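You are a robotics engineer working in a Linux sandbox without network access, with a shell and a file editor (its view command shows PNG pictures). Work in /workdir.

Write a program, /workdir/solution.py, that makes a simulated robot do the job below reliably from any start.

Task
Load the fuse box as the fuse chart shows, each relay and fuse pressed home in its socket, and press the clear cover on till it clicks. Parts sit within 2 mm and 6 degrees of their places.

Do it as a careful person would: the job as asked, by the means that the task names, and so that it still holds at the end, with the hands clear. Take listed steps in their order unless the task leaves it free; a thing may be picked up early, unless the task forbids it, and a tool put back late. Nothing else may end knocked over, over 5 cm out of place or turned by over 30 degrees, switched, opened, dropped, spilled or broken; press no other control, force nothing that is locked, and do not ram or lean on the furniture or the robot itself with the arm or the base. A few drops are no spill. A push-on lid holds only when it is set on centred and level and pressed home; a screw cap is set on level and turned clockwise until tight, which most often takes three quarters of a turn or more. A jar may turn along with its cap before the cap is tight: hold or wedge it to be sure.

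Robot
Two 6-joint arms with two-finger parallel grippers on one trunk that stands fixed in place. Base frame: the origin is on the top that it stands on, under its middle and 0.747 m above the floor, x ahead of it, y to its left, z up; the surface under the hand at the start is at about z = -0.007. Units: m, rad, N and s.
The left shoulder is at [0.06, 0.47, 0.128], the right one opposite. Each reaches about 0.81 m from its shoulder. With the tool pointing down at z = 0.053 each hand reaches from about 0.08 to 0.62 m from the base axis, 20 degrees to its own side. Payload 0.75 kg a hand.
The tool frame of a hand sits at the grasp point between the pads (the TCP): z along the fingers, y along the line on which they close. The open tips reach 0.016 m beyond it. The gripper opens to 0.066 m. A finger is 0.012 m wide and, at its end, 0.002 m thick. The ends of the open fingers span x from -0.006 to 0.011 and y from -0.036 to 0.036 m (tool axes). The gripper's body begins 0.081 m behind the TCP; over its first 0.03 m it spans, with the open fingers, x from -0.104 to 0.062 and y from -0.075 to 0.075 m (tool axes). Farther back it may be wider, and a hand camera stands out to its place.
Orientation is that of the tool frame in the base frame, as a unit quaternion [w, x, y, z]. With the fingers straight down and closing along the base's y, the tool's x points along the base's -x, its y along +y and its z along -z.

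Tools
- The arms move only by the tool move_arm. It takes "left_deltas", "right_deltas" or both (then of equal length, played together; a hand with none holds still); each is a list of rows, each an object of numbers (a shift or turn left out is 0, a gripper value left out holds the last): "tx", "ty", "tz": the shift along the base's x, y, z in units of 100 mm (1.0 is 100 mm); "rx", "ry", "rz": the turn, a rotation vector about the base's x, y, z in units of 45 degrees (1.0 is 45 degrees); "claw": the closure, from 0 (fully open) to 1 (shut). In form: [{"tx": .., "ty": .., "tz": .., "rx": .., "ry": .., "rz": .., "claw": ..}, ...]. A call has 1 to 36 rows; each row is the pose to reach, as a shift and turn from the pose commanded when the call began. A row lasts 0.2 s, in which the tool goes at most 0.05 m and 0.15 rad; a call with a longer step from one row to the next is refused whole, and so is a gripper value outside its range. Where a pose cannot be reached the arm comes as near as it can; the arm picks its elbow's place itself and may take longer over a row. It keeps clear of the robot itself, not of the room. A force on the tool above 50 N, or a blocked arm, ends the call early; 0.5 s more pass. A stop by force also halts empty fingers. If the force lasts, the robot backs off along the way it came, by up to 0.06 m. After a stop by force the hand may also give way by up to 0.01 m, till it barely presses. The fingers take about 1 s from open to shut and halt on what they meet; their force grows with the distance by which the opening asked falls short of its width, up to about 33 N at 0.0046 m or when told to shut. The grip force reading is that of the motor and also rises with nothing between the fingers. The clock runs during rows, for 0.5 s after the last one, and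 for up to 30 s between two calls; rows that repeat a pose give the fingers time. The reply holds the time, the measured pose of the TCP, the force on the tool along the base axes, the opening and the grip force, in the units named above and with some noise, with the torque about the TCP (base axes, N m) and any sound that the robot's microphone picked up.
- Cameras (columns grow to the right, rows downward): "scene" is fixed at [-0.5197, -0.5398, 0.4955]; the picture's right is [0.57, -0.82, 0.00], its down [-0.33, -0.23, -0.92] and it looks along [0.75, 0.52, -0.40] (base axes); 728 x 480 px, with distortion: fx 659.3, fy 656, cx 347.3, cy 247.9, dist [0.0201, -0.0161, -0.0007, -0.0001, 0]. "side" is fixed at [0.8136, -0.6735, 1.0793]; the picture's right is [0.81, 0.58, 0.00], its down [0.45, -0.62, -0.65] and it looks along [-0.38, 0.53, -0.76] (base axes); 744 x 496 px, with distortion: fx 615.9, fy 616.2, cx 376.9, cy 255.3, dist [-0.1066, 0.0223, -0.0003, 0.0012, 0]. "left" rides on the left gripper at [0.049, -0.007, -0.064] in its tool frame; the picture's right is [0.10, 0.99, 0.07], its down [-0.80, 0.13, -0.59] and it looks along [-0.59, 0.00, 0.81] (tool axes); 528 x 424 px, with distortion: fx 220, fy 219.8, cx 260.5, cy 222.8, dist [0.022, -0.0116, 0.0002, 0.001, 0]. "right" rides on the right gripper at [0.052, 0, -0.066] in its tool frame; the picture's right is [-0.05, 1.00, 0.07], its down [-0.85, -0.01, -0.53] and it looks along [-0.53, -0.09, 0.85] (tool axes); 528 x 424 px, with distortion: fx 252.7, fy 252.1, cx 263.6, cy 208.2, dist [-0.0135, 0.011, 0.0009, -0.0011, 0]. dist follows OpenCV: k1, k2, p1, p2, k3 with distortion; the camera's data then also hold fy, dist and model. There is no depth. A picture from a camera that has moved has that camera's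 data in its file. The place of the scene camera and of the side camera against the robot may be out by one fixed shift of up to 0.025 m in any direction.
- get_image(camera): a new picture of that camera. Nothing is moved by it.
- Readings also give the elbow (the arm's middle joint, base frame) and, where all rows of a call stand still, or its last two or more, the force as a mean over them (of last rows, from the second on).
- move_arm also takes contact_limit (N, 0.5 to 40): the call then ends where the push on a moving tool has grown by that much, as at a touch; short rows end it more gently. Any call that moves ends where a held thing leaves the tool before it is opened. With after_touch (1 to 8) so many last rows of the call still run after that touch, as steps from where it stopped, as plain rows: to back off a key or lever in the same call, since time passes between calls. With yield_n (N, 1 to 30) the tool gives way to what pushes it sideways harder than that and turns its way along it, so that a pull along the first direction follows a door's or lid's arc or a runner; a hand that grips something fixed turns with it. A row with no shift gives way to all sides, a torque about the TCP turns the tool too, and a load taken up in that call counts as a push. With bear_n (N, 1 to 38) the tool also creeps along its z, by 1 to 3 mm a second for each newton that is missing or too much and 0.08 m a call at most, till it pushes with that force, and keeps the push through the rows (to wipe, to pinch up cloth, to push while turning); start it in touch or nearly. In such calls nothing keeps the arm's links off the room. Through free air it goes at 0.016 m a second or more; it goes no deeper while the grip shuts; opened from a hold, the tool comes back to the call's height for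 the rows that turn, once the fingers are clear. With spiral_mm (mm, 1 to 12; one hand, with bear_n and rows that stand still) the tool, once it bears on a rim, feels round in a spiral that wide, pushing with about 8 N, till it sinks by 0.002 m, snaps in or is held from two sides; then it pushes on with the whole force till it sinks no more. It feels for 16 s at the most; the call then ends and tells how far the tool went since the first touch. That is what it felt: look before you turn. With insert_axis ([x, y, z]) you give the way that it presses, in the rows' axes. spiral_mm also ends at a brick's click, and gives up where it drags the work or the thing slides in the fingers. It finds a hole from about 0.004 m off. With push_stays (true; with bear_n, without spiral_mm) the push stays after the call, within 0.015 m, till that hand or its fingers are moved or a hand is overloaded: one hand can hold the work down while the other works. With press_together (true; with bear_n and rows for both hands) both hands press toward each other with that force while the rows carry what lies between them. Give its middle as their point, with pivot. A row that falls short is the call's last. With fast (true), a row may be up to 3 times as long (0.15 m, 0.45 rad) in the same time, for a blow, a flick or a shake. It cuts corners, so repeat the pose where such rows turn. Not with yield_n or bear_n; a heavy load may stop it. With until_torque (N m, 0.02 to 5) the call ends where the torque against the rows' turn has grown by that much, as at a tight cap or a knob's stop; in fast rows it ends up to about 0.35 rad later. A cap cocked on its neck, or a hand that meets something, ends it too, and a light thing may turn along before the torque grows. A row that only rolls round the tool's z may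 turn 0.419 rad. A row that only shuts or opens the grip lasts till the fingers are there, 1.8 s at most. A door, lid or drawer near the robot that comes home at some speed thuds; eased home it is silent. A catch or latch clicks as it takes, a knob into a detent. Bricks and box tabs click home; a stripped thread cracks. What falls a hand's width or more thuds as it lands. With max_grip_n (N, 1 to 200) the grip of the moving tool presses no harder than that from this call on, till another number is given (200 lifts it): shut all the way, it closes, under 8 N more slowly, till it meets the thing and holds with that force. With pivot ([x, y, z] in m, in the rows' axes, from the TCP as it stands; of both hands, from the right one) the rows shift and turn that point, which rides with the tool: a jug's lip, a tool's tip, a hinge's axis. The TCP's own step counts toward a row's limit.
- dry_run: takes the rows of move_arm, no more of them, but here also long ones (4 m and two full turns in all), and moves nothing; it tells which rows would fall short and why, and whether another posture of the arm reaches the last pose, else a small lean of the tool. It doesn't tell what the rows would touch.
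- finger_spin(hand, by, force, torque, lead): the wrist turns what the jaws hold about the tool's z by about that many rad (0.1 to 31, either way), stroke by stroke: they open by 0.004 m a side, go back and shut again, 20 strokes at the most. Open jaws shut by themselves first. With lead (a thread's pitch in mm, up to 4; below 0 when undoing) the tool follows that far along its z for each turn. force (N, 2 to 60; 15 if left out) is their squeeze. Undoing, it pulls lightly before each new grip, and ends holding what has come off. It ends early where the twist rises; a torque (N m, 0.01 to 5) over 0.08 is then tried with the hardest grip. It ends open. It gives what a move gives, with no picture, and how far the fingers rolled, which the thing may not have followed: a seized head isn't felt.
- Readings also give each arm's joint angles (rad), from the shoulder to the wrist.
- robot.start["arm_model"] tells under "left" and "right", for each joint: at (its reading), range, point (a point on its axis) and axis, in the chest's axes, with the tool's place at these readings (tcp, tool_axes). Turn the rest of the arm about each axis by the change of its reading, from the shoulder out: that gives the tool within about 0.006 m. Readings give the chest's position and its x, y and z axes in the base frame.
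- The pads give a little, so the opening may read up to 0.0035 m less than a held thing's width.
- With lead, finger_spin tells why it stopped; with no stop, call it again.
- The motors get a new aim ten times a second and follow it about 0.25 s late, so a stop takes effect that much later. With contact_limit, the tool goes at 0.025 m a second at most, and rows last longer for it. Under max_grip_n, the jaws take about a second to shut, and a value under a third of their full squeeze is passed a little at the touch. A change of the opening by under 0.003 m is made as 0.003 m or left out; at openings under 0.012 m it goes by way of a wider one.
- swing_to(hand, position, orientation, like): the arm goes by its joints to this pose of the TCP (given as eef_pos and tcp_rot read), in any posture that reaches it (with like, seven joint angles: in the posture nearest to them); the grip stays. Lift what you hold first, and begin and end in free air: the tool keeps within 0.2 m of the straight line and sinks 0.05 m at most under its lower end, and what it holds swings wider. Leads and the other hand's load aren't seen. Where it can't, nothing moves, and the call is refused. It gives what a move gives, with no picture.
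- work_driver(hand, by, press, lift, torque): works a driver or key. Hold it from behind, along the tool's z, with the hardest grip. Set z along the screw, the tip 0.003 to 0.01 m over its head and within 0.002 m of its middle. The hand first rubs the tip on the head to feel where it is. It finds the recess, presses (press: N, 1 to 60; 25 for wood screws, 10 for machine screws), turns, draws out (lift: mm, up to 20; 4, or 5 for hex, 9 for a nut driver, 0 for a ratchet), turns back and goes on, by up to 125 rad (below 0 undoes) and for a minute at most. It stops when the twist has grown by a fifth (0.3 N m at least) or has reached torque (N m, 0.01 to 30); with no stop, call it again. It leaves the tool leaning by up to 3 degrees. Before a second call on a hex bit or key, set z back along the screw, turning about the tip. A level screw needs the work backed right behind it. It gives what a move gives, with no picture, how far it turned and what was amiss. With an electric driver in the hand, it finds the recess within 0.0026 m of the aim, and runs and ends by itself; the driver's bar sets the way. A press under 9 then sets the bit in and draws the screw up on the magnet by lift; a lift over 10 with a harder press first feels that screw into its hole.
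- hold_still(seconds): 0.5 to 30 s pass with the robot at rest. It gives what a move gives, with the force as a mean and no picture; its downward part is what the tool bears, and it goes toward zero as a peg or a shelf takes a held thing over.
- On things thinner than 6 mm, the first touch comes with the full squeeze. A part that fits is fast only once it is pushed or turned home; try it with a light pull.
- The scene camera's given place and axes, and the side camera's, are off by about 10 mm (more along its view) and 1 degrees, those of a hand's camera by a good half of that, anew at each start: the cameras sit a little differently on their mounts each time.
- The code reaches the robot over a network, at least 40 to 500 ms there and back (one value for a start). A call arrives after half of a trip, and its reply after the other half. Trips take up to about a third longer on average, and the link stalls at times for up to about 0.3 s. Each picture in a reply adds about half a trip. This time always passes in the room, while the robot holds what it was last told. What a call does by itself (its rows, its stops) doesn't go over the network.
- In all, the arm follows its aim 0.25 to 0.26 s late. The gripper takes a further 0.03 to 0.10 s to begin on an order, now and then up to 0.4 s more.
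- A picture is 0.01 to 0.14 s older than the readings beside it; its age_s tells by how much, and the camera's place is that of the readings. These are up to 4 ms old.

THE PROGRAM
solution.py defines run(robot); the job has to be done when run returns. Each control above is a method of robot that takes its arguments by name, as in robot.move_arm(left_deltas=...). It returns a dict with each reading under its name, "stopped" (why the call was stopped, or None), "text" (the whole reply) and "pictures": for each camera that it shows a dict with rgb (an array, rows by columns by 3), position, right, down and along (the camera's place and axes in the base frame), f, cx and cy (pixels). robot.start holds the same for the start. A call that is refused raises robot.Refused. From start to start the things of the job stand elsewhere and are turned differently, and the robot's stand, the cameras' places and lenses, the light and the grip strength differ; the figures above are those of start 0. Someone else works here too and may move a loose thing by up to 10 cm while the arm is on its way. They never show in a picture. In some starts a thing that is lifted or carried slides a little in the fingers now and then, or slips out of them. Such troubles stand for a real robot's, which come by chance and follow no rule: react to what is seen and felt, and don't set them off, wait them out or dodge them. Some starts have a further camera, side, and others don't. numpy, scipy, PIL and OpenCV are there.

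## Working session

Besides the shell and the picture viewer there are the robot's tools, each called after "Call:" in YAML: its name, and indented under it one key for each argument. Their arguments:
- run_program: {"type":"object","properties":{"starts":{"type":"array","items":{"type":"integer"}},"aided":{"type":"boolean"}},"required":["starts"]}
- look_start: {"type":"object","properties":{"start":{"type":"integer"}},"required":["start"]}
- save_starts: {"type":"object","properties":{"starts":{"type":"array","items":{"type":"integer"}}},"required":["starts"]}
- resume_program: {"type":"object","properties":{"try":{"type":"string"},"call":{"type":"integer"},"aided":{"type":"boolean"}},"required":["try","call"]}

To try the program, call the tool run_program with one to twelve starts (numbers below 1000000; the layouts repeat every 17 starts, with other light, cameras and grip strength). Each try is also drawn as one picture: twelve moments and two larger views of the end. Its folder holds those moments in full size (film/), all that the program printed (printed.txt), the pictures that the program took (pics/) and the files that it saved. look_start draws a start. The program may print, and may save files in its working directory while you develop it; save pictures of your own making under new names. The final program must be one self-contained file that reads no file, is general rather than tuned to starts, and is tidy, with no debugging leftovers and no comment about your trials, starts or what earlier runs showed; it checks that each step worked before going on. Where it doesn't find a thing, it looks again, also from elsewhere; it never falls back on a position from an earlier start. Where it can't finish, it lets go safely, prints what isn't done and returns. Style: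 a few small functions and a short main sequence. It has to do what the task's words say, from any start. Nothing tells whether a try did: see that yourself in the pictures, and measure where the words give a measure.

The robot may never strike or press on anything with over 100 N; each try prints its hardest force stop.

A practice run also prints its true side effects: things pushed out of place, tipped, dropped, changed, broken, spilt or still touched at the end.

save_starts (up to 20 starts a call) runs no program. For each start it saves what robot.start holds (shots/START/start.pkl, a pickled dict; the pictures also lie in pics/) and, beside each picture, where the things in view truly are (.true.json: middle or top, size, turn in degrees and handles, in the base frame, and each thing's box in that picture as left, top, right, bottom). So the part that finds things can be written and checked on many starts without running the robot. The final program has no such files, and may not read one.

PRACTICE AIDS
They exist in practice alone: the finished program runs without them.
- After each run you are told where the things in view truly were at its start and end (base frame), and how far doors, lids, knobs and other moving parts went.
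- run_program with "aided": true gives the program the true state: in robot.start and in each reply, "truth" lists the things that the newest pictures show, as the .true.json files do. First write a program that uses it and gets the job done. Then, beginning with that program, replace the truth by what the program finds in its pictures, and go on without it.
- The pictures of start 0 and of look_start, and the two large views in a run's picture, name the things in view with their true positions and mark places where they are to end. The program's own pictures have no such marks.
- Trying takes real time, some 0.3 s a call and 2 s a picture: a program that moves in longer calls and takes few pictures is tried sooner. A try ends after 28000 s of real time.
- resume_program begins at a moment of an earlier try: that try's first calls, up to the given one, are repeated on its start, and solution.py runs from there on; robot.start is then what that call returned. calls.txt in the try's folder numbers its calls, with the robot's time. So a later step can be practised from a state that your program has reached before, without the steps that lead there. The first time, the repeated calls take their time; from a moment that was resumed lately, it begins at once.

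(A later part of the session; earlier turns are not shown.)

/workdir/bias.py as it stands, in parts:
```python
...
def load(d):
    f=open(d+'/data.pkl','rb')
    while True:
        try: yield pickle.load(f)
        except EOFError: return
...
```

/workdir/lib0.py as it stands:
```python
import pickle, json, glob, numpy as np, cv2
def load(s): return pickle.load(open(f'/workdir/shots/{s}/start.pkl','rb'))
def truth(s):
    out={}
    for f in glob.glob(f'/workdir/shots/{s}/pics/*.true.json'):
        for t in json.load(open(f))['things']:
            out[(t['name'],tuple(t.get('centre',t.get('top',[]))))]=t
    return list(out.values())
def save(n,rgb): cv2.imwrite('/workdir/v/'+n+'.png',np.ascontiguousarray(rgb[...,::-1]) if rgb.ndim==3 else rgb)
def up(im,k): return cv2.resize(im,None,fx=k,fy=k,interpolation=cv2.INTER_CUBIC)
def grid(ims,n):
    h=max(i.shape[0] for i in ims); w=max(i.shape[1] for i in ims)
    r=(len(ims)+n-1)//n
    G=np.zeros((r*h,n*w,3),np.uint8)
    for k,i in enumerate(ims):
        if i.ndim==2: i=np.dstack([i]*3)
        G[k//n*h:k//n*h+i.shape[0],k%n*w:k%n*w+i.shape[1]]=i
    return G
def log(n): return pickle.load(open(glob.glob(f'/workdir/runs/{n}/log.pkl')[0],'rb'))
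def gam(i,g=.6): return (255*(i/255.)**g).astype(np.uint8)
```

```bash
cd /workdir && sed -n 1380,1830p solution.py
```

```text
# ---------------------------------------------------------------- looking round

SURVEY = [(0.08, 0.3), (0, 0.18), (0.11, 0.1), (0.29, 0.07), (0.49, 0.07), (0.49, 0.24), (0.29, 0.23), (0.2, 0.38),
          (0.32, 0.43), (0.48, 0.4), (0.42, 0.55), (0.24, 0.56)]
# Bearing and lean of the camera, its distance and the wrist's roll for the pictures that calibrate an arm.
BOX_VIEWS = [(0, 0, 0.2, -140), (180, 35, 0.24, -90), (90, 30, 0.24, -50), (0, 15, 0.22, 0), (180, 45, 0.26, 0),
             (-90, 30, 0.24, 20), (0, 0, 0.2, 70), (180, 30, 0.3, 110), (0, 0, 0.24, 140)]


def park(space, arm):
    if norm((arm.place() - parked(arm))[:3, 3]) > 0.05:
        space.travel(arm, parked(arm))


def survey(space, arm, wish=Z):
    """Pictures of the arm's half of the table, as far as there is room to take them."""
    views = []
    for x, y in SURVEY:
        with suppress(Trouble):
            views.append(space.look(arm, np.array([x, y * arm.side, 0]), 0.27, wish))
    return views


def find_box(space, arm):
    for x, y in ((0.3, 0), (0.22, 0.08), (0.38, -0.08)):
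        T, points = search_box(space.look(arm, np.array([x, y, 0]), 0.33, roll=arm.side))
        if len(points) > 250:
            return pose(T[:3, 3] * (1, 1, 0), Z * heading(T[:, 0]))
    raise Trouble("the fuse box was not found")


def set_up(arms):
    """Calibrates both arms on the box and finds what is on the table."""
    space, views, box = Space(unseen_heights()), {}, None
    for arm, other in zip(arms, arms[::-1]):
        arm.other = other
        arm.reset()
    for arm in arms:
        park(space, arm.other)
        views[arm] = survey(space, arm)
        box = find_box(space, arm) if box is None else box
        for bearing, lean, distance, roll in BOX_VIEWS:
            wish = slant(heading(box[:3, 3] - shoulder(arm.side)) + np.radians(bearing), np.radians(lean))
            views[arm].append(space.look(arm, box[:3, 3] + 0.04 * Z, distance, wish, np.radians(roll)))
    bench = Bench(arms, *calibrate(arms, sum(views.values(), []), box))
    for arm in arms:
        calibrate_roll(arm, views[arm])
        balance_colours(arm, views[arm], bench.box.T, bench.scale)
    bench.take_stock(sum(views.values(), []))
    return bench


def look_again(bench):
    """Looks the table over anew, each time from another side."""
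    bench.rounds += 1
    space, views = Space(np.maximum(bench.fixed, bench.table + 0.09)), []
    for arm in bench.arms:
        park(space, arm.other)
        views += survey(space, arm, slant(2.4 * (bench.rounds - 1), 0.3))
    bench.take_stock(views)


def examine(bench, part):
    """Finds a part's pose from close by, from sides where nothing is in the way; gives its tone."""
    arm, space, centre, views, fits = bench.nearest(part.T), bench.space(), carry(part.T, part.centre), [], []
    park(space, arm.other)
    others = bench.space(part)
    ways = [way for way in SLANTS if others.gap(centre + way * np.arange(6, 120, 3)[:, None] * MM, 4) > 0] or SLANTS
    out = heading(centre - shoulder(arm.side)) + 0.3 * bench.whim()
    for bearing in (1.6, -1.6, 3.1, 0):
        views.append(space.look(arm, centre, 0.14, slant(out + bearing, 0.45), ways=ways))
        if len(views) > 1:
            fits.append(fit_part(part, views, centre, bench.ground(), part.T, *(T for T, _ in fits)))
            if not 0.1 < fits[-1][1] < 0.65:
                break
            centre = carry(fits[-1][0], part.centre)
    T, sure = fits[np.argmax([sure + 0.05 * more_views for more_views, (_, sure) in enumerate(fits)])]
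    tone = part.tone_in(views, T)
    nearest = min((other for other in bench.parts if other.looks == part.looks), key=lambda other: abs(other.tone - tone))
    if sure < 0.38 or part.compared and nearest.colour != part.colour:
        bench.doubt(part)
        raise Trouble(f"the {part.name} is not where it was seen")
    part.T = T
    return tone


def compare_colours(bench, kin):
    """Tells red, orange, tan and yellow fuses apart by seeing all of them from close by."""
    found = sorted(((examine(bench, part), part.T) for part in kin), key=lambda seen: seen[0])
    for part, (tone, T) in zip(sorted(kin, key=lambda part: part.tone), found):
        part.tone, part.T, part.compared = tone, T, True


def examine_cover(bench, arm):
    cover, space = bench.cover, bench.space()
    park(space, arm.other)
    out = heading(cover.T[:3, 3] - shoulder(arm.side))
    views = [space.look(arm, cover.T[:3, 3], 0.3, slant(out + bearing, 0.3), roll) for bearing, roll in ((1.6, -1), (3.1, 0), (-1.6, 1))]
    T, share = bench.settle(cover, views, cover.T)
    if share < 0.4:
        bench.stale = True
        raise Trouble("the cover is not where it was seen")
    cover.T = cover.rest = T


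def height_in_socket(bench, part, views):
    """How far the pictures show a part to stand above its seat; infinite if it is not upright in its socket."""
    seat = bench.box.T @ part.socket
    guesses = [raised(seat, height) for height in np.linspace(0, part.blade, 4)]
    T, sure = best_fit(part, views, guesses, (MM, MM, 0.002, 0.05, 0.05, 0.03))
    off = inv(seat) @ T
    return off[2, 3] if sure > 0.25 and norm(off[:2, 3]) < 0.002 and off[2, 2] > 0.97 else np.inf


def look_at_box(bench, place):
    space, arm = bench.space(), bench.nearest(pose(place))
    park(space, arm.other)
    views = [space.look(arm, place, 0.17, slant(heading(-bench.box.T[:, 1]) + bearing, 0.7)) for bearing in (-0.7, 0.7, 3)]
    bench.track_box(views)
    return views


# ---------------------------------------------------------------- handling things

def take_hold(arm, thing, T, view):
    """Notes that an arm holds a thing which has about this pose, squared between the pads."""
    held = inv(arm.place()) @ T
    axis = abs(held[1, :3]).argmax()
    arm.held = nudged(held, np.r_[0, 0, 0, np.cross(held[:3, axis], Y * np.sign(held[1, axis]))])
    ends = carry(arm.held, thing.corners)[..., 1]
    arm.held[1, 3] -= (ends.min() + ends.max()) / 2
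    arm.load, arm.last_seen, thing.T = thing, view, None


def check_hold(arm, pushed=False):
    """Looks whether the held thing has slid in the fingers, and gives the picture.

    That only shows a shift across the line of sight, which is taken for a slide the way that the thing hung or was pushed.
    """
    thing, view = arm.load, arm.look()
    first = arm.last_seen or view
    tool = arm.place(first.q)
    across = unit(np.cross(Y, carry(arm.held, thing.centre) - arm.mount[:3, 3]))
    shift, match = shift_between(first, view, thing, tool @ arm.held, tool[:3, :3] @ across)
    if abs(shift) > 0.6 * MM:
        ways = -unit(np.linspace(tool[2, :3], arm.place()[2, :3], 7)) * (-1 if pushed else 1)
        slide = min((way * shift / (way @ across) for way in ways), key=lambda s: abs(norm(s) - 0.0035) + 0.006 * (s @ ways[3] < 0))
        arm.held = pose(slide if 1.1 * MM < abs(shift) and norm(slide) < 0.012 else across * shift) @ arm.held
    arm.last_seen = view
    if arm.width() < 0.002 or match < 0.35:
        raise Trouble(f"the {thing.name} is no longer held as it was")
    return view


def sight_held(giver, view, others):
    """The pose of a held part, by the holding hand's picture and at last by the other hand's alone."""
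    guesses = [giver.place() @ giver.held @ pose(shift) for shift in lattice((0, -4, -4), (0, 4, 4), 4) * MM]
    T, sure = best_fit(giver.load, [view, *others], guesses, (0.002,) * 3 + (0.01,) * 3)
    if sure < 0.3:
        raise Trouble(f"the {giver.load.name} is no longer held as it was")
    return refine_pose(giver.load, others, T, (0.0007,) * 3 + (0.005,) * 3)[0]


def pinch(arm, thing, T, grip):
    """Brings the open fingers round a thing that has this pose, and shuts them on it."""
    opening = arm.width()
    arm.hone(T @ grip.T, (1.2, 1.2, 0.8))
    if (arm.place() - T @ grip.T)[2, 3] > min(1.2 * thing.halves[1, 1], 0.005):
        raise Trouble(f"the fingers did not get round the {thing.name}")
    arm.grip(0)
    narrowest = 0.002 if grip.rough else grip.width - 0.004 - thing.blade * (grip.axis == 2)
    if not narrowest < arm.width() < grip.width + 0.002:
        arm.grip(opening)
        raise Trouble(f"the {thing.name} did not sit right in the fingers")


def draw_out(bench, arm):
    """Lifts a part that stood upright, and rocks it for as long as a rack that it sticks in comes along."""
    start, blade = arm.place(), arm.load.blade
    for axis in (Y, X, Z) * 2:
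        arm.glide(raised(start, blade + 0.002), 0.2)
        view, T = arm.look(), arm.place() @ arm.held
        arm.glide(raised(start, blade + 0.012), 0.2)
        if not rides_along(view, arm.look(), bench.space().maps[0]):
            return
        bench.stale = True
        path = [arm.solve(raised(T, 0.004) @ spin(axis, angle) @ inv(arm.held)) for angle in (0.12, -0.12) * 5 + (0,)]
        arm.play([q + arm.sag(q) for q in path], 0.7)
    arm.glide(start)
    let_go(arm, 0.01)
    raise Trouble("a part sticks in its rack")


def grasp(bench, thing, arm, grip, opening):
    """Comes down on a thing, pinches it and lifts it."""
    space, T = bench.space(thing), thing.T @ grip.T
    park(bench.space(), arm.other)
    bench.space().travel(arm, space.above(arm, raised(T, 0.01), finger_points(opening)), opening)
    up = way_out(T) - way_out(T) @ T[:3, 1] * T[:3, 1]
    hover = pose(up / up[2] * (carry(thing.T, thing.corners)[..., 2].max() + 0.003 - carry(T, TIP)[2]))
    arm.hone(hover @ T, (1, 1, 3))
    view, hidden = arm.look(), space.hides(thing, T @ arm.mount)
    now, share = refine_pose(thing, [] if hidden else [view], thing.T, (0.0005,) * 3 + (0.003,) * 3, (5, 3, 2))
    if not hidden and share + likeness(thing, [view], now) / 4 < 0.2:
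        raise Trouble(f"the {thing.name} has moved")
    try:
        pinch(arm, thing, now, grip)
    except Trouble:
        bench.doubt(thing)
        raise
    take_hold(arm, thing, now, None if hidden else arm.look())
    if thing is not bench.cover and now[2, 2] > 0.9:
        draw_out(bench, arm)
    arm.glide(space.above(arm, arm.place(), front_points(arm)), 0.4)
    check_hold(arm)


def let_go(arm, spare):
    arm.relax()
    arm.load.T, arm.load = arm.place() @ arm.held, None
    arm.grip(arm.width() + spare)


def take_over(taker, giver, grip, hover):
    """Comes onto the part that the other hand holds out and pinches it; that hand lets go, and both see how it then sits."""
    part, views = giver.load, [taker.look(giver)]
    taker.glide(giver.place() @ giver.held @ hover)
    T, before = sight_held(giver, giver.last_seen, views + [taker.look(giver)]), giver.place()
    taker.hone(T @ hover, (1, 1, 3))
    pinch(taker, part, T, grip)
    take_hold(taker, part, giver.place() @ inv(before) @ T, None)
    giver.load = None
    giver.grip(giver.width() + 0.014)
    giver.glide(giver.place() @ pose(-Z * 0.035))
    taker.last_seen = taker.look(giver)
    held, sure = fit_between_pads(taker, [giver.look(taker), taker.last_seen])
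    if sure > 0.3 and norm((held - taker.held)[:3, 3]) > 1.8 * MM:
        taker.held = held


def hand_over(bench, giver):
    """Passes the held part to the other hand if that is the better way; gives the arm that holds the part then."""
    part, taker, ways = giver.load, giver.other, Ways(bench, giver.load)
    cost, grip = next(ways.by_other_hand(giver, giver.held, giver.width()), (np.inf, None))
    if cost >= ways.as_held(giver) or (T := choose_meeting(bench, giver, grip)) is None:
        return giver
    ways.space.travel(giver, T @ inv(giver.held))
    check_hold(giver)
    T, space = giver.place() @ giver.held, ways.space.beside(giver)
    grip = next((grip for _, grip in ways.by_other_hand(giver, giver.held, giver.width())
                 if all(taker.reaches(T @ raised(grip.T, up)) for up in (0, 0.07))), None)
    if grip is None:
        return giver
    hover = raised(grip.T, part.size[2] + 0.003 - carry(grip.T, TIP)[2])
    away = {giver: giver.place() @ pose(-Z * 0.075), taker: T @ raised(hover, 0.06)}
    space.travel(taker, away[taker], grip.width + 0.012)
    try:
        take_over(taker, giver, grip, hover)
    finally:
        free = taker if taker.load is None else giver
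        free.glide(away[free], 0.5)
        park(bench.space().beside(free.other), free)
    return taker


def set_down(bench, arm):
    space = bench.space()
    T = bench.cover.rest @ inv(arm.held) if arm.load is bench.cover else choose_rest(bench, arm)
    above = space.above(arm, T, front_points(arm))
    space.travel(arm, above)
    arm.glide(raised(T, -MM))
    let_go(arm, 0.014)
    arm.glide(above, 0.5)


def bear_down(arm, T, least, full):
    """Lowers the tool through a pose and presses harder and harder until it clicks; gives how deep it got.

    It gives up where a firm push leaves it short of the least depth, or where it sinks well beyond the full one.
    """
    def depth():
        return (T - arm.place())[2, 3]

    arm.heard = ""
    with suppress(Trouble):
        arm.dip(0.004 - depth())
        for push in (11, 20, 28, 35, 41, 46):
            if arm.clicked() or push > 25 and depth() < least or depth() > full + 0.003 or norm(arm.reading("contact_force")) > 40:
                break
            arm.glide(raised(T, -depth() - 0.004), 0.2, push)
        if arm.clicked() and depth() < full - 0.0015:
            arm.glide(raised(T, -depth() - 0.003), 0.2, min(push, 35))
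    arm.relax()
    return depth()


def seen_in_slots(bench, arm):
    part = arm.load
    with suppress(Trouble):
        box = bench.track_box([check_hold(arm, pushed=True)], 0.012)
        off = (inv(box @ part.socket) @ arm.place() @ arm.held)[:3, 3]
        return norm(off[:2]) < 0.0025 and -0.003 < off[2] < part.blade - 0.004
    return False


def sticks(bench, arm):
    """Draws the held thing up a little, and lowers it again if the box comes along."""
    start, view = arm.place(), arm.look()
    arm.glide(raised(start, 0.01), 0.2)
    if not rides_along(view, arm.look(), bench.space().maps[0]):
        return False
    arm.glide(start, 0.2)
    return True


def insert(bench, arm, turn):
    """Sets the held thing into its place, and lets go once it has clicked or stands in its slots."""
    thing, space = arm.load, bench.space()

    def tool_at(box, height):
        return raised(box @ thing.socket @ turn, thing.blade + height) @ inv(arm.held)

    above = space.above(arm, tool_at(bench.box.T, 0), front_points(arm))
    space.travel(arm, above)
    views = [check_hold(arm)]
    box = bench.track_box(views)
    for aside in (0, 0, 0.002, -0.002):
        arm.glide(tool_at(box, 0.008), 0.4)
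        box, views = bench.track_box([check_hold(arm), *views], 0.0045), []
        T = tool_at(box @ pose(np.r_[bench.whim(), bench.whim(), 0] * 0.4 * MM), 0) @ pose(X * aside)
        arm.hone(arm.place(arm.swung(arm.solve(T), 0.004)), (0.6, 0.6, 3))
        depth = bear_down(arm, T, thing.blade / 2 - 0.003, thing.blade)
        thing.home, slid = arm.clicked(), depth > thing.blade + 0.002
        thing.seated = thing.home or thing is not bench.cover and not slid and seen_in_slots(bench, arm) or sticks(bench, arm)
        if thing.seated:
            let_go(arm, 0.008 if "fuse" in thing.name else 0.005)
            return arm.glide(above, 0.4)
        if slid:
            arm.held = inv(raised(T, -depth)) @ T @ arm.held
            break
    raise Trouble(f"the {thing.name} did not go into its place")


def press(bench, part):
    """Presses with the shut fingertips across the head of a part that stands in its socket."""
    space, seat = bench.space(), bench.box.T @ part.socket
    for lean, roll, arm in product(np.radians(sorted(range(-40, 41, 8), key=abs)), (np.pi / 2, -np.pi / 2), bench.arms):
        T = seat @ pose(Z * part.size[2], Y * lean) @ spin(Z, roll) @ DOWN @ pose(-TIP)
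        if space.admits(arm, T) and arm.reaches(raised(T, 0.05), 0.15):
            park(space, arm.other)
            space.travel(arm, raised(T, 0.05), 0)
            arm.hone(raised(T, part.blade / 2 + 0.005), (1, 1, 3))
            bear_down(arm, raised(T, part.blade), -0.003, part.blade + 0.001)
            part.home = arm.clicked()
            arm.glide(raised(T, 0.05), 0.4)
            break
    if not part.home:
        height = height_in_socket(bench, part, look_at_box(bench, carry(seat, part.centre)))
        part.home = height < 0.0012
        part.seated = part.home or height < part.blade - 0.0017 and bench.setbacks % 3 < 2


def back_off(bench):
    """Raises hands that are low, and sets down what they still hold."""
    for arm in bench.arms:
        if arm.width() < 0.002:
            arm.load = None
        space = bench.space()
        if space.clearance(arm, arm.read(), front_points(arm)) < 0.012:
            arm.glide(space.above(arm, arm.place(), front_points(arm)))
        if arm.load is not None:
            set_down(bench, arm)


# ---------------------------------------------------------------- the job

TRIES = 10


@contextmanager
def troubles_told(robot):
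    """Ends a step that has gone wrong, and tells why."""
    try:
        yield
    except (Trouble, robot.Refused, ValueError, cv2.error) as trouble:
        print(f"A step failed: {str(trouble)[:70]}")


def load_part(bench, part):
    """Takes a part to its socket, or to a free spot if it needs another grip first."""
    kin = [other for other in bench.parts if other.looks == part.looks]
    if bench.stale or part.T is None or not part.compared and any(other.T is None for other in kin):
        return look_again(bench)
    if not part.compared:
        compare_colours(bench, kin)
    examine(bench, part)
    arm, grip, opening = choose_grip(bench, part)
    grasp(bench, part, arm, grip, opening)
    if grip.rough:
        return set_down(bench, arm)
    arm = hand_over(bench, arm)
    turn = seat_for(bench, bench.space(), arm, part, arm.held, 0)
    if turn is None or not bench.setbacks and DETOUR < Ways(bench, part).as_held(arm) < np.inf:
        set_down(bench, arm)
    else:
        insert(bench, arm, turn)


def load_cover(bench, cover):
    if bench.stale or cover.T is None:
        return look_again(bench)
    examine_cover(bench, choose_cover_grip(bench)[0])
    arm, grip, turn = choose_cover_grip(bench)
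    grasp(bench, cover, arm, grip, 0.03)
    insert(bench, arm, turn)


def bring_home(bench, thing, load):
    """Works at a thing until it has clicked home or is seen to be down."""
    for attempt in range(TRIES):
        if not thing.home:
            bench.setbacks = max(attempt - 1, 0)
            with troubles_told(bench.arms[0].robot):
                back_off(bench)
                (press if thing.seated else load)(bench, thing)


def finish(bench):
    """Lets go of what is held, takes both hands away and tells what is left undone."""
    with troubles_told(bench.arms[0].robot):
        back_off(bench)
    for arm in bench.arms:
        with troubles_told(arm.robot):
            park(bench.space(), arm)
    undone = [thing.name for thing in (*bench.parts, bench.cover) if not thing.home]
    print("Not done: " + ", ".join(undone) if undone else "The fuse box is loaded and its cover is on.")


def run(robot):
    arms, bench = [Arm(robot, "left"), Arm(robot, "right")], None
    for _ in range(3):
        with troubles_told(robot):
            bench = bench or set_up(arms)
    if bench is None:
        return print("Not done: the whole job")
    for part in bench.parts * 2:
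        bring_home(bench, part, load_part)
    if all(part.home for part in bench.parts):
        bring_home(bench, bench.cover, load_cover)
    finish(bench)
```

Call:
run_program:
  starts: [204,205,206,207,208,209]

```text
start 204: the program ran to its end; ended at 1550 s after 984 calls; force stops 0; side effects: none; picture: runs/059_start204/film.png
truly, at the start (base frame, m): fuse box middle [0.303, 0.045, 0.013], turned -110.0 degrees; power relay middle [0.208, 0.276, 0.003], turned 134.0 degrees; micro relay middle [0.422, -0.018, 0.0], turned -89.0 degrees; power relay middle [0.425, 0.136, 0.003], turned 26.0 degrees; micro relay middle [0.196, 0.155, 0.0], turned 11.0 degrees; power relay middle [0.468, 0.316, 0.003], turned -171.0 degrees; large blade fuse middle [0.494, 0.246, -0.003], turned -131.0 degrees; large blade fuse middle [0.504, 0.175, -0.003], turned 146.0 degrees; large blade fuse middle [0.468, -0.002, -0.003], turned -17.0 degrees; large blade fuse middle [0.523, 0.435, -0.003], turned 147.0 degrees; large blade fuse middle [0.532, 0.33, -0.003], turned 55.0 degrees; small blade fuse middle [0.433, -0.264, -0.005], turned 66.0 degrees; small blade fuse middle [0.026, -0.137, -0.005], turned -36.0 degrees; small blade fuse middle [0.171, 0.03, -0.005], turned 79.0 degrees; small blade fuse middle [0.208, -0.364, -0.005], turned 174.0 degrees; small blade fuse middle [0.103, -0.042, -0.005], turned -105.0 degrees
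truly, at the end (base frame, m): fuse box middle [0.302, 0.046, 0.013], turned -111.0 degrees; power relay middle [0.314, -0.036, 0.04], turned -111.0 degrees; micro relay middle [0.327, -0.002, 0.04], turned -111.0 degrees; power relay middle [0.34, 0.031, 0.04], turned 69.0 degrees; micro relay middle [0.352, 0.065, 0.04], turned 69.0 degrees; power relay middle [0.365, 0.099, 0.04], turned 69.0 degrees; large blade fuse middle [0.327, 0.113, 0.037], turned 69.0 degrees; large blade fuse middle [0.314, 0.08, 0.037], turned -111.0 degrees; large blade fuse middle [0.302, 0.046, 0.037], turned -111.0 degrees; large blade fuse middle [0.289, 0.012, 0.037], turned -111.0 degrees; large blade fuse middle [0.276, -0.022, 0.037], turned 69.0 degrees; small blade fuse middle [0.241, -0.01, 0.031], turned -111.0 degrees; small blade fuse middle [0.283, 0.1, 0.031], turned -111.0 degrees; small blade fuse middle [0.272, 0.073, 0.031], turned 69.0 degrees; small blade fuse middle [0.262, 0.045, 0.031], turned -111.0 degrees; small blade fuse middle [0.251, 0.017, 0.031], turned -111.0 degrees
The fuse box is loaded and its cover is on.

start 205: the program ran to its end; ended at 1453 s after 986 calls; force stops 0; side effects: none; picture: runs/059_start205/film.png
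truly, at the start (base frame, m): fuse box middle [0.269, -0.03, 0.017], turned -81.0 degrees; power relay middle [0.187, 0.103, 0.007], turned -59.0 degrees; micro relay middle [0.441, 0.146, 0.004], turned -162.0 degrees; power relay middle [0.231, 0.335, 0.01], turned -139.0 degrees; micro relay middle [0.348, 0.209, 0.013], turned 120.0 degrees; power relay middle [0.454, 0.009, 0.007], turned 43.0 degrees; large blade fuse middle [0.317, 0.334, 0.01], turned -30.0 degrees; large blade fuse middle [0.221, 0.184, 0.01], turned -81.0 degrees; large blade fuse middle [0.186, 0.25, 0.005], turned -96.0 degrees; large blade fuse middle [0.317, 0.132, 0.01], turned 128.0 degrees; large blade fuse middle [0.414, 0.247, 0.001], turned 26.0 degrees; small blade fuse middle [0.077, -0.335, -0.001], turned -101.0 degrees; small blade fuse middle [0.24, -0.357, 0.009], turned 2.0 degrees; small blade fuse middle [0.313, -0.272, -0.001], turned 9.0 degrees; small blade fuse middle [0.37, -0.054, -0.001], turned -162.0 degrees; small blade fuse middle [0.261, -0.191, -0.001], turned -51.0 degrees
truly, at the end (base frame, m): fuse box middle [0.267, -0.031, 0.017], turned -81.0 degrees; power relay middle [0.296, 0.047, 0.045], turned -81.0 degrees; micro relay middle [0.313, -0.061, 0.045], turned -81.0 degrees; power relay middle [0.308, -0.025, 0.045], turned -81.0 degrees; micro relay middle [0.302, 0.011, 0.045], turned 99.0 degrees; power relay middle [0.319, -0.097, 0.045], turned -81.0 degrees; large blade fuse middle [0.256, 0.041, 0.042], turned -81.0 degrees; large blade fuse middle [0.261, 0.005, 0.042], turned -81.0 degrees; large blade fuse middle [0.267, -0.031, 0.042], turned -81.0 degrees; large blade fuse middle [0.273, -0.068, 0.042], turned -81.0 degrees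; large blade fuse middle [0.278, -0.103, 0.042], turned -81.0 degrees; small blade fuse middle [0.241, -0.111, 0.035], turned -81.0 degrees; small blade fuse middle [0.223, 0.007, 0.035], turned -81.0 degrees; small blade fuse middle [0.228, -0.022, 0.035], turned -81.0 degrees; small blade fuse middle [0.232, -0.052, 0.035], turned -81.0 degrees; small blade fuse middle [0.237, -0.081, 0.035], turned 99.0 degrees
The fuse box is loaded and its cover is on.

start 206: the program ran to its end; ended at 1673 s after 1147 calls; force stops 0; side effects: none; picture: runs/059_start206/film.png
truly, at the start (base frame, m): fuse box middle [0.304, 0.022, 0.016], turned -86.0 degrees; power relay middle [0.454, 0.32, 0.006], turned 6.0 degrees; micro relay middle [0.313, 0.425, 0.003], turned -100.0 degrees; power relay middle [0.272, 0.321, 0.015], turned 155.0 degrees; micro relay middle [0.403, 0.44, 0.003], turned 27.0 degrees; power relay middle [0.43, 0.098, 0.006], turned -96.0 degrees; large blade fuse middle [0.442, 0.032, 0.0], turned 70.0 degrees; large blade fuse middle [0.239, 0.202, 0.0], turned 61.0 degrees; large blade fuse middle [0.532, 0.304, 0.0], turned 135.0 degrees; large blade fuse middle [0.215, 0.267, 0.0], turned 109.0 degrees; large blade fuse middle [0.525, 0.053, 0.0], turned -121.0 degrees; small blade fuse middle [0.127, -0.29, -0.002], turned 41.0 degrees; small blade fuse middle [0.172, -0.152, -0.002], turned -128.0 degrees; small blade fuse middle [0.47, -0.036, -0.002], turned 152.0 degrees; small blade fuse middle [0.519, 0.107, -0.002], turned -75.0 degrees; small blade fuse middle [0.166, 0.063, -0.002], turned -89.0 degrees
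truly, at the end (base frame, m): fuse box middle [0.304, 0.009, 0.016], turned -87.0 degrees; power relay middle [0.35, -0.062, 0.044], turned -87.0 degrees; micro relay middle [0.344, 0.048, 0.044], turned -87.0 degrees; power relay middle [0.346, 0.011, 0.044], turned 93.0 degrees; micro relay middle [0.348, -0.025, 0.044], turned -87.0 degrees; power relay middle [0.342, 0.085, 0.044], turned 93.0 degrees; large blade fuse middle [0.3, 0.082, 0.041], turned 93.0 degrees; large blade fuse middle [0.302, 0.046, 0.041], turned 93.0 degrees; large blade fuse middle [0.304, 0.009, 0.041], turned -87.0 degrees; large blade fuse middle [0.307, -0.028, 0.041], turned -87.0 degrees; large blade fuse middle [0.309, -0.064, 0.041], turned -87.0 degrees; small blade fuse middle [0.262, 0.082, 0.034], turned -87.0 degrees; small blade fuse middle [0.264, 0.052, 0.034], turned -87.0 degrees; small blade fuse middle [0.266, 0.022, 0.034], turned -87.0 degrees; small blade fuse middle [0.268, -0.008, 0.034], turned -87.0 degrees; small blade fuse middle [0.269, -0.038, 0.034], turned -87.0 degrees
A step failed: the tan small fuse is not where it was seen
The fuse box is loaded and its cover is on.

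start 207: the program ran to its end; ended at 1916 s after 1207 calls; force stops 0; side effects: none; picture: runs/059_start207/film.png
truly, at the start (base frame, m): fuse box middle [0.278, -0.058, 0.013], turned -86.0 degrees; power relay middle [0.302, 0.098, 0.003], turned -30.0 degrees; micro relay middle [0.166, 0.147, 0.0], turned 95.0 degrees; power relay middle [0.228, 0.355, 0.003], turned 75.0 degrees; micro relay middle [0.42, 0.133, 0.0], turned -102.0 degrees; power relay middle [0.17, 0.1, 0.003], turned 148.0 degrees; large blade fuse middle [0.045, 0.273, -0.004], turned 60.0 degrees; large blade fuse middle [0.392, 0.198, -0.004], turned 83.0 degrees; large blade fuse middle [0.223, 0.093, -0.004], turned 43.0 degrees; large blade fuse middle [0.335, 0.416, -0.004], turned 161.0 degrees; large blade fuse middle [0.158, 0.017, -0.004], turned -41.0 degrees; small blade fuse middle [0.456, -0.124, -0.005], turned 99.0 degrees; small blade fuse middle [0.153, -0.19, -0.005], turned -168.0 degrees; small blade fuse middle [0.373, 0.033, -0.005], turned 66.0 degrees; small blade fuse middle [0.405, -0.143, -0.005], turned 1.0 degrees; small blade fuse middle [0.173, -0.064, -0.005], turned 86.0 degrees
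truly, at the end (base frame, m): fuse box middle [0.281, -0.054, 0.013], turned -85.0 degrees; power relay middle [0.322, -0.05, 0.041], turned -85.0 degrees; micro relay middle [0.318, -0.013, 0.04], turned -85.0 degrees; power relay middle [0.315, 0.023, 0.041], turned -85.0 degrees; micro relay middle [0.325, -0.086, 0.04], turned -85.0 degrees; power relay middle [0.328, -0.123, 0.041], turned -85.0 degrees; large blade fuse middle [0.274, 0.019, 0.037], turned -85.0 degrees; large blade fuse middle [0.277, -0.017, 0.037], turned -85.0 degrees; large blade fuse middle [0.281, -0.054, 0.037], turned -85.0 degrees; large blade fuse middle [0.284, -0.09, 0.037], turned -85.0 degrees; large blade fuse middle [0.287, -0.126, 0.037], turned -85.0 degrees; small blade fuse middle [0.25, -0.132, 0.031], turned -85.0 degrees; small blade fuse middle [0.239, -0.012, 0.031], turned -85.0 degrees; small blade fuse middle [0.242, -0.042, 0.031], turned -85.0 degrees; small blade fuse middle [0.245, -0.072, 0.031], turned -85.0 degrees; small blade fuse middle [0.247, -0.102, 0.031], turned 95.0 degrees
A step failed: the grey micro relay is not where it was seen
A step failed: the green small fuse did not go into its place
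The fuse box is loaded and its cover is on.

start 208: the program ran to its end; ended at 1555 s after 1172 calls; force stops 0; side effects: none; picture: runs/059_start208/film.png
truly, at the start (base frame, m): fuse box middle [0.37, -0.041, 0.013], turned -9.0 degrees; power relay middle [0.418, 0.155, 0.002], turned 93.0 degrees; micro relay middle [0.14, 0.267, 0.009], turned -11.0 degrees; power relay middle [0.385, 0.25, 0.002], turned -27.0 degrees; micro relay middle [0.359, 0.123, -0.002], turned -62.0 degrees; power relay middle [0.171, -0.121, 0.002], turned 52.0 degrees; large blade fuse middle [0.274, 0.377, -0.005], turned 13.0 degrees; large blade fuse middle [0.185, 0.022, -0.005], turned 38.0 degrees; large blade fuse middle [0.048, 0.112, -0.005], turned -53.0 degrees; large blade fuse middle [0.308, 0.081, -0.005], turned 130.0 degrees; large blade fuse middle [0.238, -0.167, -0.005], turned 1.0 degrees; small blade fuse middle [0.144, -0.05, -0.007], turned -11.0 degrees; small blade fuse middle [0.451, -0.167, -0.007], turned 123.0 degrees; small blade fuse middle [0.173, -0.184, -0.007], turned -96.0 degrees; small blade fuse middle [0.122, -0.287, -0.007], turned 113.0 degrees; small blade fuse middle [0.293, -0.198, -0.007], turned -13.0 degrees
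truly, at the end (base frame, m): fuse box middle [0.37, -0.04, 0.013], turned -8.0 degrees; power relay middle [0.456, -0.007, 0.044], turned -8.0 degrees; micro relay middle [0.416, -0.001, 0.043], turned -8.0 degrees; power relay middle [0.377, 0.005, 0.043], turned -8.0 degrees; micro relay middle [0.337, 0.011, 0.043], turned -8.0 degrees; power relay middle [0.297, 0.017, 0.043], turned -8.0 degrees; large blade fuse middle [0.29, -0.028, 0.04], turned -8.0 degrees; large blade fuse middle [0.33, -0.034, 0.04], turned -8.0 degrees; large blade fuse middle [0.37, -0.04, 0.04], turned -8.0 degrees; large blade fuse middle [0.41, -0.046, 0.04], turned -8.0 degrees; large blade fuse middle [0.449, -0.052, 0.04], turned 172.0 degrees; small blade fuse middle [0.282, -0.069, 0.033], turned -8.0 degrees; small blade fuse middle [0.38, -0.083, 0.033], turned 172.0 degrees; small blade fuse middle [0.413, -0.088, 0.032], turned 172.0 degrees; small blade fuse middle [0.445, -0.093, 0.032], turned -8.0 degrees; fuse box cover middle [0.37, -0.04, 0.053], turned 172.0 degrees
The fuse box is loaded and its cover is on.

start 209: the program ran to its end; ended at 2032 s after 1267 calls; force stops 0; side effects: none; picture: runs/059_start209/film.png
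truly, at the start (base frame, m): fuse box middle [0.275, -0.009, 0.019], turned -84.0 degrees; power relay middle [0.384, 0.055, 0.009], turned -81.0 degrees; micro relay middle [0.437, -0.262, 0.028], turned 97.0 degrees; power relay middle [0.145, 0.099, 0.009], turned -155.0 degrees; micro relay middle [0.383, 0.104, 0.006], turned -46.0 degrees; power relay middle [0.224, 0.433, 0.009], turned -56.0 degrees; large blade fuse middle [0.444, 0.289, 0.003], turned 90.0 degrees; large blade fuse middle [0.395, -0.247, 0.013], turned -84.0 degrees; large blade fuse middle [0.397, 0.462, 0.003], turned -55.0 degrees; large blade fuse middle [0.071, 0.227, 0.003], turned -123.0 degrees; large blade fuse middle [0.293, 0.414, 0.003], turned -105.0 degrees; small blade fuse middle [0.269, -0.345, 0.002], turned 122.0 degrees; small blade fuse middle [0.164, -0.263, 0.011], turned 125.0 degrees; small blade fuse middle [0.368, 0.003, 0.002], turned -137.0 degrees; small blade fuse middle [0.265, -0.166, 0.002], turned -28.0 degrees; small blade fuse middle [0.395, -0.43, 0.002], turned 162.0 degrees
truly, at the end (base frame, m): fuse box middle [0.275, -0.004, 0.019], turned -84.0 degrees; power relay middle [0.323, -0.072, 0.047], turned -84.0 degrees; micro relay middle [0.312, 0.036, 0.047], turned 96.0 degrees; power relay middle [0.316, -0.001, 0.047], turned -84.0 degrees; micro relay middle [0.319, -0.036, 0.047], turned -84.0 degrees; power relay middle [0.309, 0.072, 0.047], turned -84.0 degrees; large blade fuse middle [0.268, 0.068, 0.044], turned 96.0 degrees; large blade fuse middle [0.272, 0.032, 0.044], turned -84.0 degrees; large blade fuse middle [0.275, -0.004, 0.044], turned -84.0 degrees; large blade fuse middle [0.279, -0.04, 0.044], turned -84.0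 degrees; large blade fuse middle [0.282, -0.076, 0.044], turned -84.0 degrees; small blade fuse middle [0.245, -0.082, 0.037], turned -84.0 degrees; small blade fuse middle [0.234, 0.036, 0.037], turned 96.0 degrees; small blade fuse middle [0.237, 0.007, 0.037], turned -84.0 degrees; small blade fuse middle [0.24, -0.022, 0.037], turned -84.0 degrees; small blade fuse middle [0.242, -0.052, 0.037], turned -84.0 degrees
A step failed: the black power relay did not go into its place
A step failed: the left arm stopped: stopped in row 8 (left hand): the held thing lef
The fuse box is loaded and its cover is on.
```

```bash
cd /workdir && cp final.py old/final_059.py && ls runs/059_start204 runs/059_start204/film && ls runs/059_start204/pics | tail -12
```

```text
runs/059_start204:
calls.txt
film
film.png
pics
printed.txt
solution.py

runs/059_start204/film:
00_0s.png
01_45s.png
02_93s.png
03_172s.png
04_249s.png
05_389s.png
06_536s.png
07_821s.png
08_960s.png
09_1124s.png
10_1386s.png
11_1550s.png
986_left.json
986_left.png
989_left.json
989_left.png
991_right.json
991_right.png
993_right.json
993_right.png
998_right.json
998_right.png
999_left.json
999_left.png
```

View /workdir/runs/059_start208/film.png

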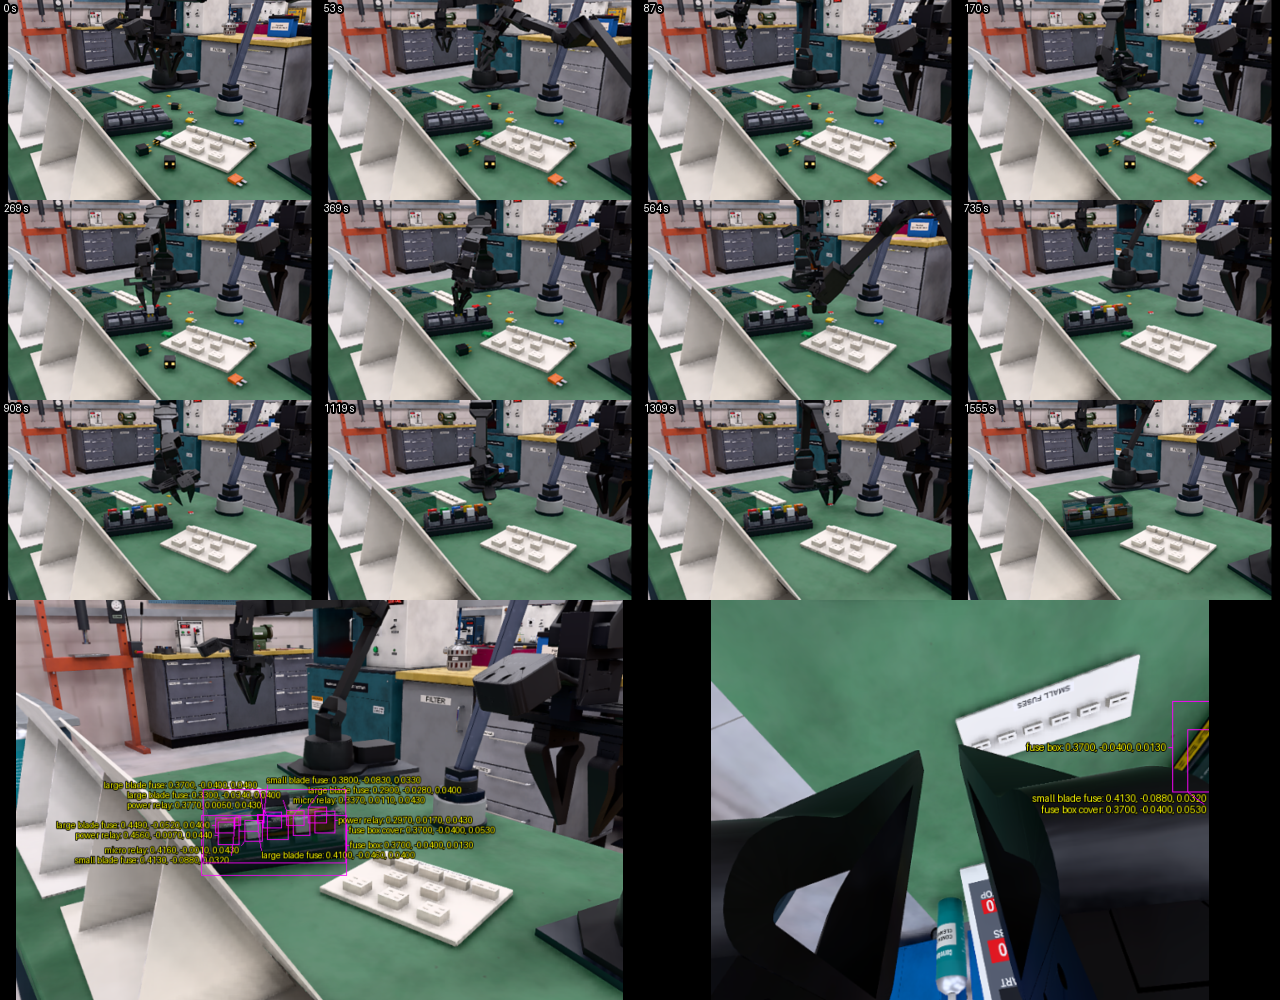

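```bash
cd /workdir && cat pv.py; ls runs/059_start204/pics | sort -n | head -30 | tr '\n' ' '; cat runs/059_start204/pics/986_left.json; echo; tail -22 runs/059_start204/calls.txt | cut -c1-200; ls *.py | tr '\n' ' '
```

```text
"pv.py RUN_start cols scale a b [a b ..]: contact sheet of a run's raw hand pictures"
import sys,glob,cv2,numpy as np
from lib0 import save,grid
run,cols,k=sys.argv[1],int(sys.argv[2]),float(sys.argv[3]); ims=[]
R=list(map(int,sys.argv[4:]))
fs=sorted(glob.glob('/workdir/runs/%s/pics/*.png'%run),key=lambda f:int(f.split('/')[-1].split('_')[0]))
for f in fs:
    n=int(f.split('/')[-1].split('_')[0])
    if any(a<=n<=b for a,b in zip(R[::2],R[1::2])):
        im=cv2.resize(cv2.imread(f)[...,::-1],None,fx=k,fy=k,interpolation=cv2.INTER_AREA).copy()
        cv2.putText(im,f.split('/')[-1][:-4],(2,16),0,.5,(255,255,0),2); ims.append(im)
ims+=[ims[0]*0]*(-len(ims)%cols)
save('p',grid(ims,cols)); print(len(ims))
000_left.json 000_left.png 000_right.json 000_right.png 000_scene.json 000_scene.png 000_side.json 000_side.png 007_left.json 007_left.png 010_left.json 010_left.png 013_left.json 013_left.png 016_left.json 016_left.png 018_left.json 018_left.png 020_left.json 020_left.png 023_left.json 023_left.png 026_left.json 026_left.png 028_left.json 028_left.png 031_left.json 031_left.png 033_left.json 033_left.png {"position": [0.3938, -0.0167, 0.067], "right": [0.6539, 0.7458, -0.1272], "down": [0.2898, -0.0916, 0.9527], "along": [0.6989, -0.6598, -0.2761], "f": 220.3, "cx": 268.5, "cy": 210.0, "fy": 220.1, "dist": [-0.0382, 0.0145, -0.0002, -0.0006, 0], "model": "radial", "age_s": 0.044}
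963 1520.4 s move_arm
964 1521.7 s move_arm
965 1521.9 s get_image
966 1523.7 s move_arm
967 1524.9 s move_arm
968 1526.2 s move_arm
969 1526.3 s get_image
970 1528.1 s move_arm
971 1528.2 s get_image
972 1531.3 s move_arm
973 1531.5 s get_image
974 1533.8 s move_arm
975 1534.0 s get_image
976 1535.5 s move_arm
977 1537.0 s move_arm
978 1538.7 s move_arm
979 1540.5 s move_arm
980 1541.4 s move_arm
981 1542.2 s move_arm
982 1543.6 s move_arm
983 1545.9 s move_arm
984 1550.1 s move_arm
a.py att.py b.py bias.py boxba.py c.py cal0.py cal1.py cd.py cd2.py core.py dev.py dims.py ds.py e1.py ed.py ex.py final.py fing0.py fr.py jl.py kin.py lag.py lag2.py lib0.py mk.py pic.py pp.py prep.py pu.py pv.py rd.py rec.py reg.py replay.py replay019.py rim.py rim2.py rim3.py sm.py solution.py stock.py strip.py sv.py sv2.py t.py tc.py tp.py tr.py vis0.py 
```

```bash
cd /workdir && cat > chk.py <<'E'
"chk.py RUN_start:x,y ...: chart, loaded box before the cover, and the end, per run"
import sys,glob,json,cv2,numpy as np
rows=[]
def cam(f):
    j=json.load(open(f[:-3]+'json')); R=np.array([j['right'],j['down'],j['along']]); return j,R,np.array(j['position'])
def px(f,p):
    j,R,c=cam(f); q=(np.array(p)-c)@R.T; return q[...,:2]/np.maximum(q[...,2:],1e-3)*j['f']+[j['cx'],j['cy']], q[...,2]
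for a in sys.argv[1:]:
    run,xy=a.split(':'); x,y,yaw=map(float,xy.split(','))
    fs=sorted([f for f in glob.glob(f'runs/{run}/pics/*.png') if 'left' in f or 'right' in f],key=lambda f:int(f.split('/')[-1].split('_')[0]))
    ims=[]
    # the last pictures that show the box from above, laid onto its plane
    c,s=np.cos(np.radians(yaw)),np.sin(np.radians(yaw))
    u,v=np.meshgrid(np.linspace(-.13,.13,300),np.linspace(.095,-.095,220))
    P=np.dstack([x+c*u-s*v,y+s*u+c*v,0*u+0.045])
    cand=[]
    for f in fs[-16:]:
        uv,d=px(f,P); ins=((uv[...,0]>0)&(uv[...,0]<527)&(uv[...,1]>0)&(uv[...,1]<423)&(d>0)).mean()
        im=cv2.remap(cv2.imread(f),uv.astype(np.float32),None,cv2.INTER_CUBIC)
        h=cv2.cvtColor(im,cv2.COLOR_BGR2HSV); col=((h[...,1]>130)&(h[...,2]>110)&((h[...,0]<35)|(h[...,0]>100)))[120:].mean()
        cand.append((ins*min(col,.05)*(cam(f)[2][2]>.09),f,im))
    cand.sort(key=lambda t:-t[0])
    for _,f,im in cand[:3]:
        cv2.putText(im,run[4:]+' '+f.split('/')[-1][:-4],(2,12),0,.4,(0,255,255),1); ims.append(im)
    e=cv2.imread(sorted(glob.glob(f'runs/{run}/film/*'))[-1]); ims.append(cv2.resize(e,(334,220),interpolation=cv2.INTER_AREA))
    rows.append(np.hstack(ims))
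cv2.imwrite('v/chk.png',np.vstack(rows))
E
python chk.py 059_start204:0.302,0.046,-111 059_start205:0.267,-0.031,-81 059_start206:0.304,0.009,-87 059_start207:0.281,-0.054,-85 059_start208:0.37,-0.04,-8 059_start209:0.275,-0.004,-84
```

```text
(no output)
```

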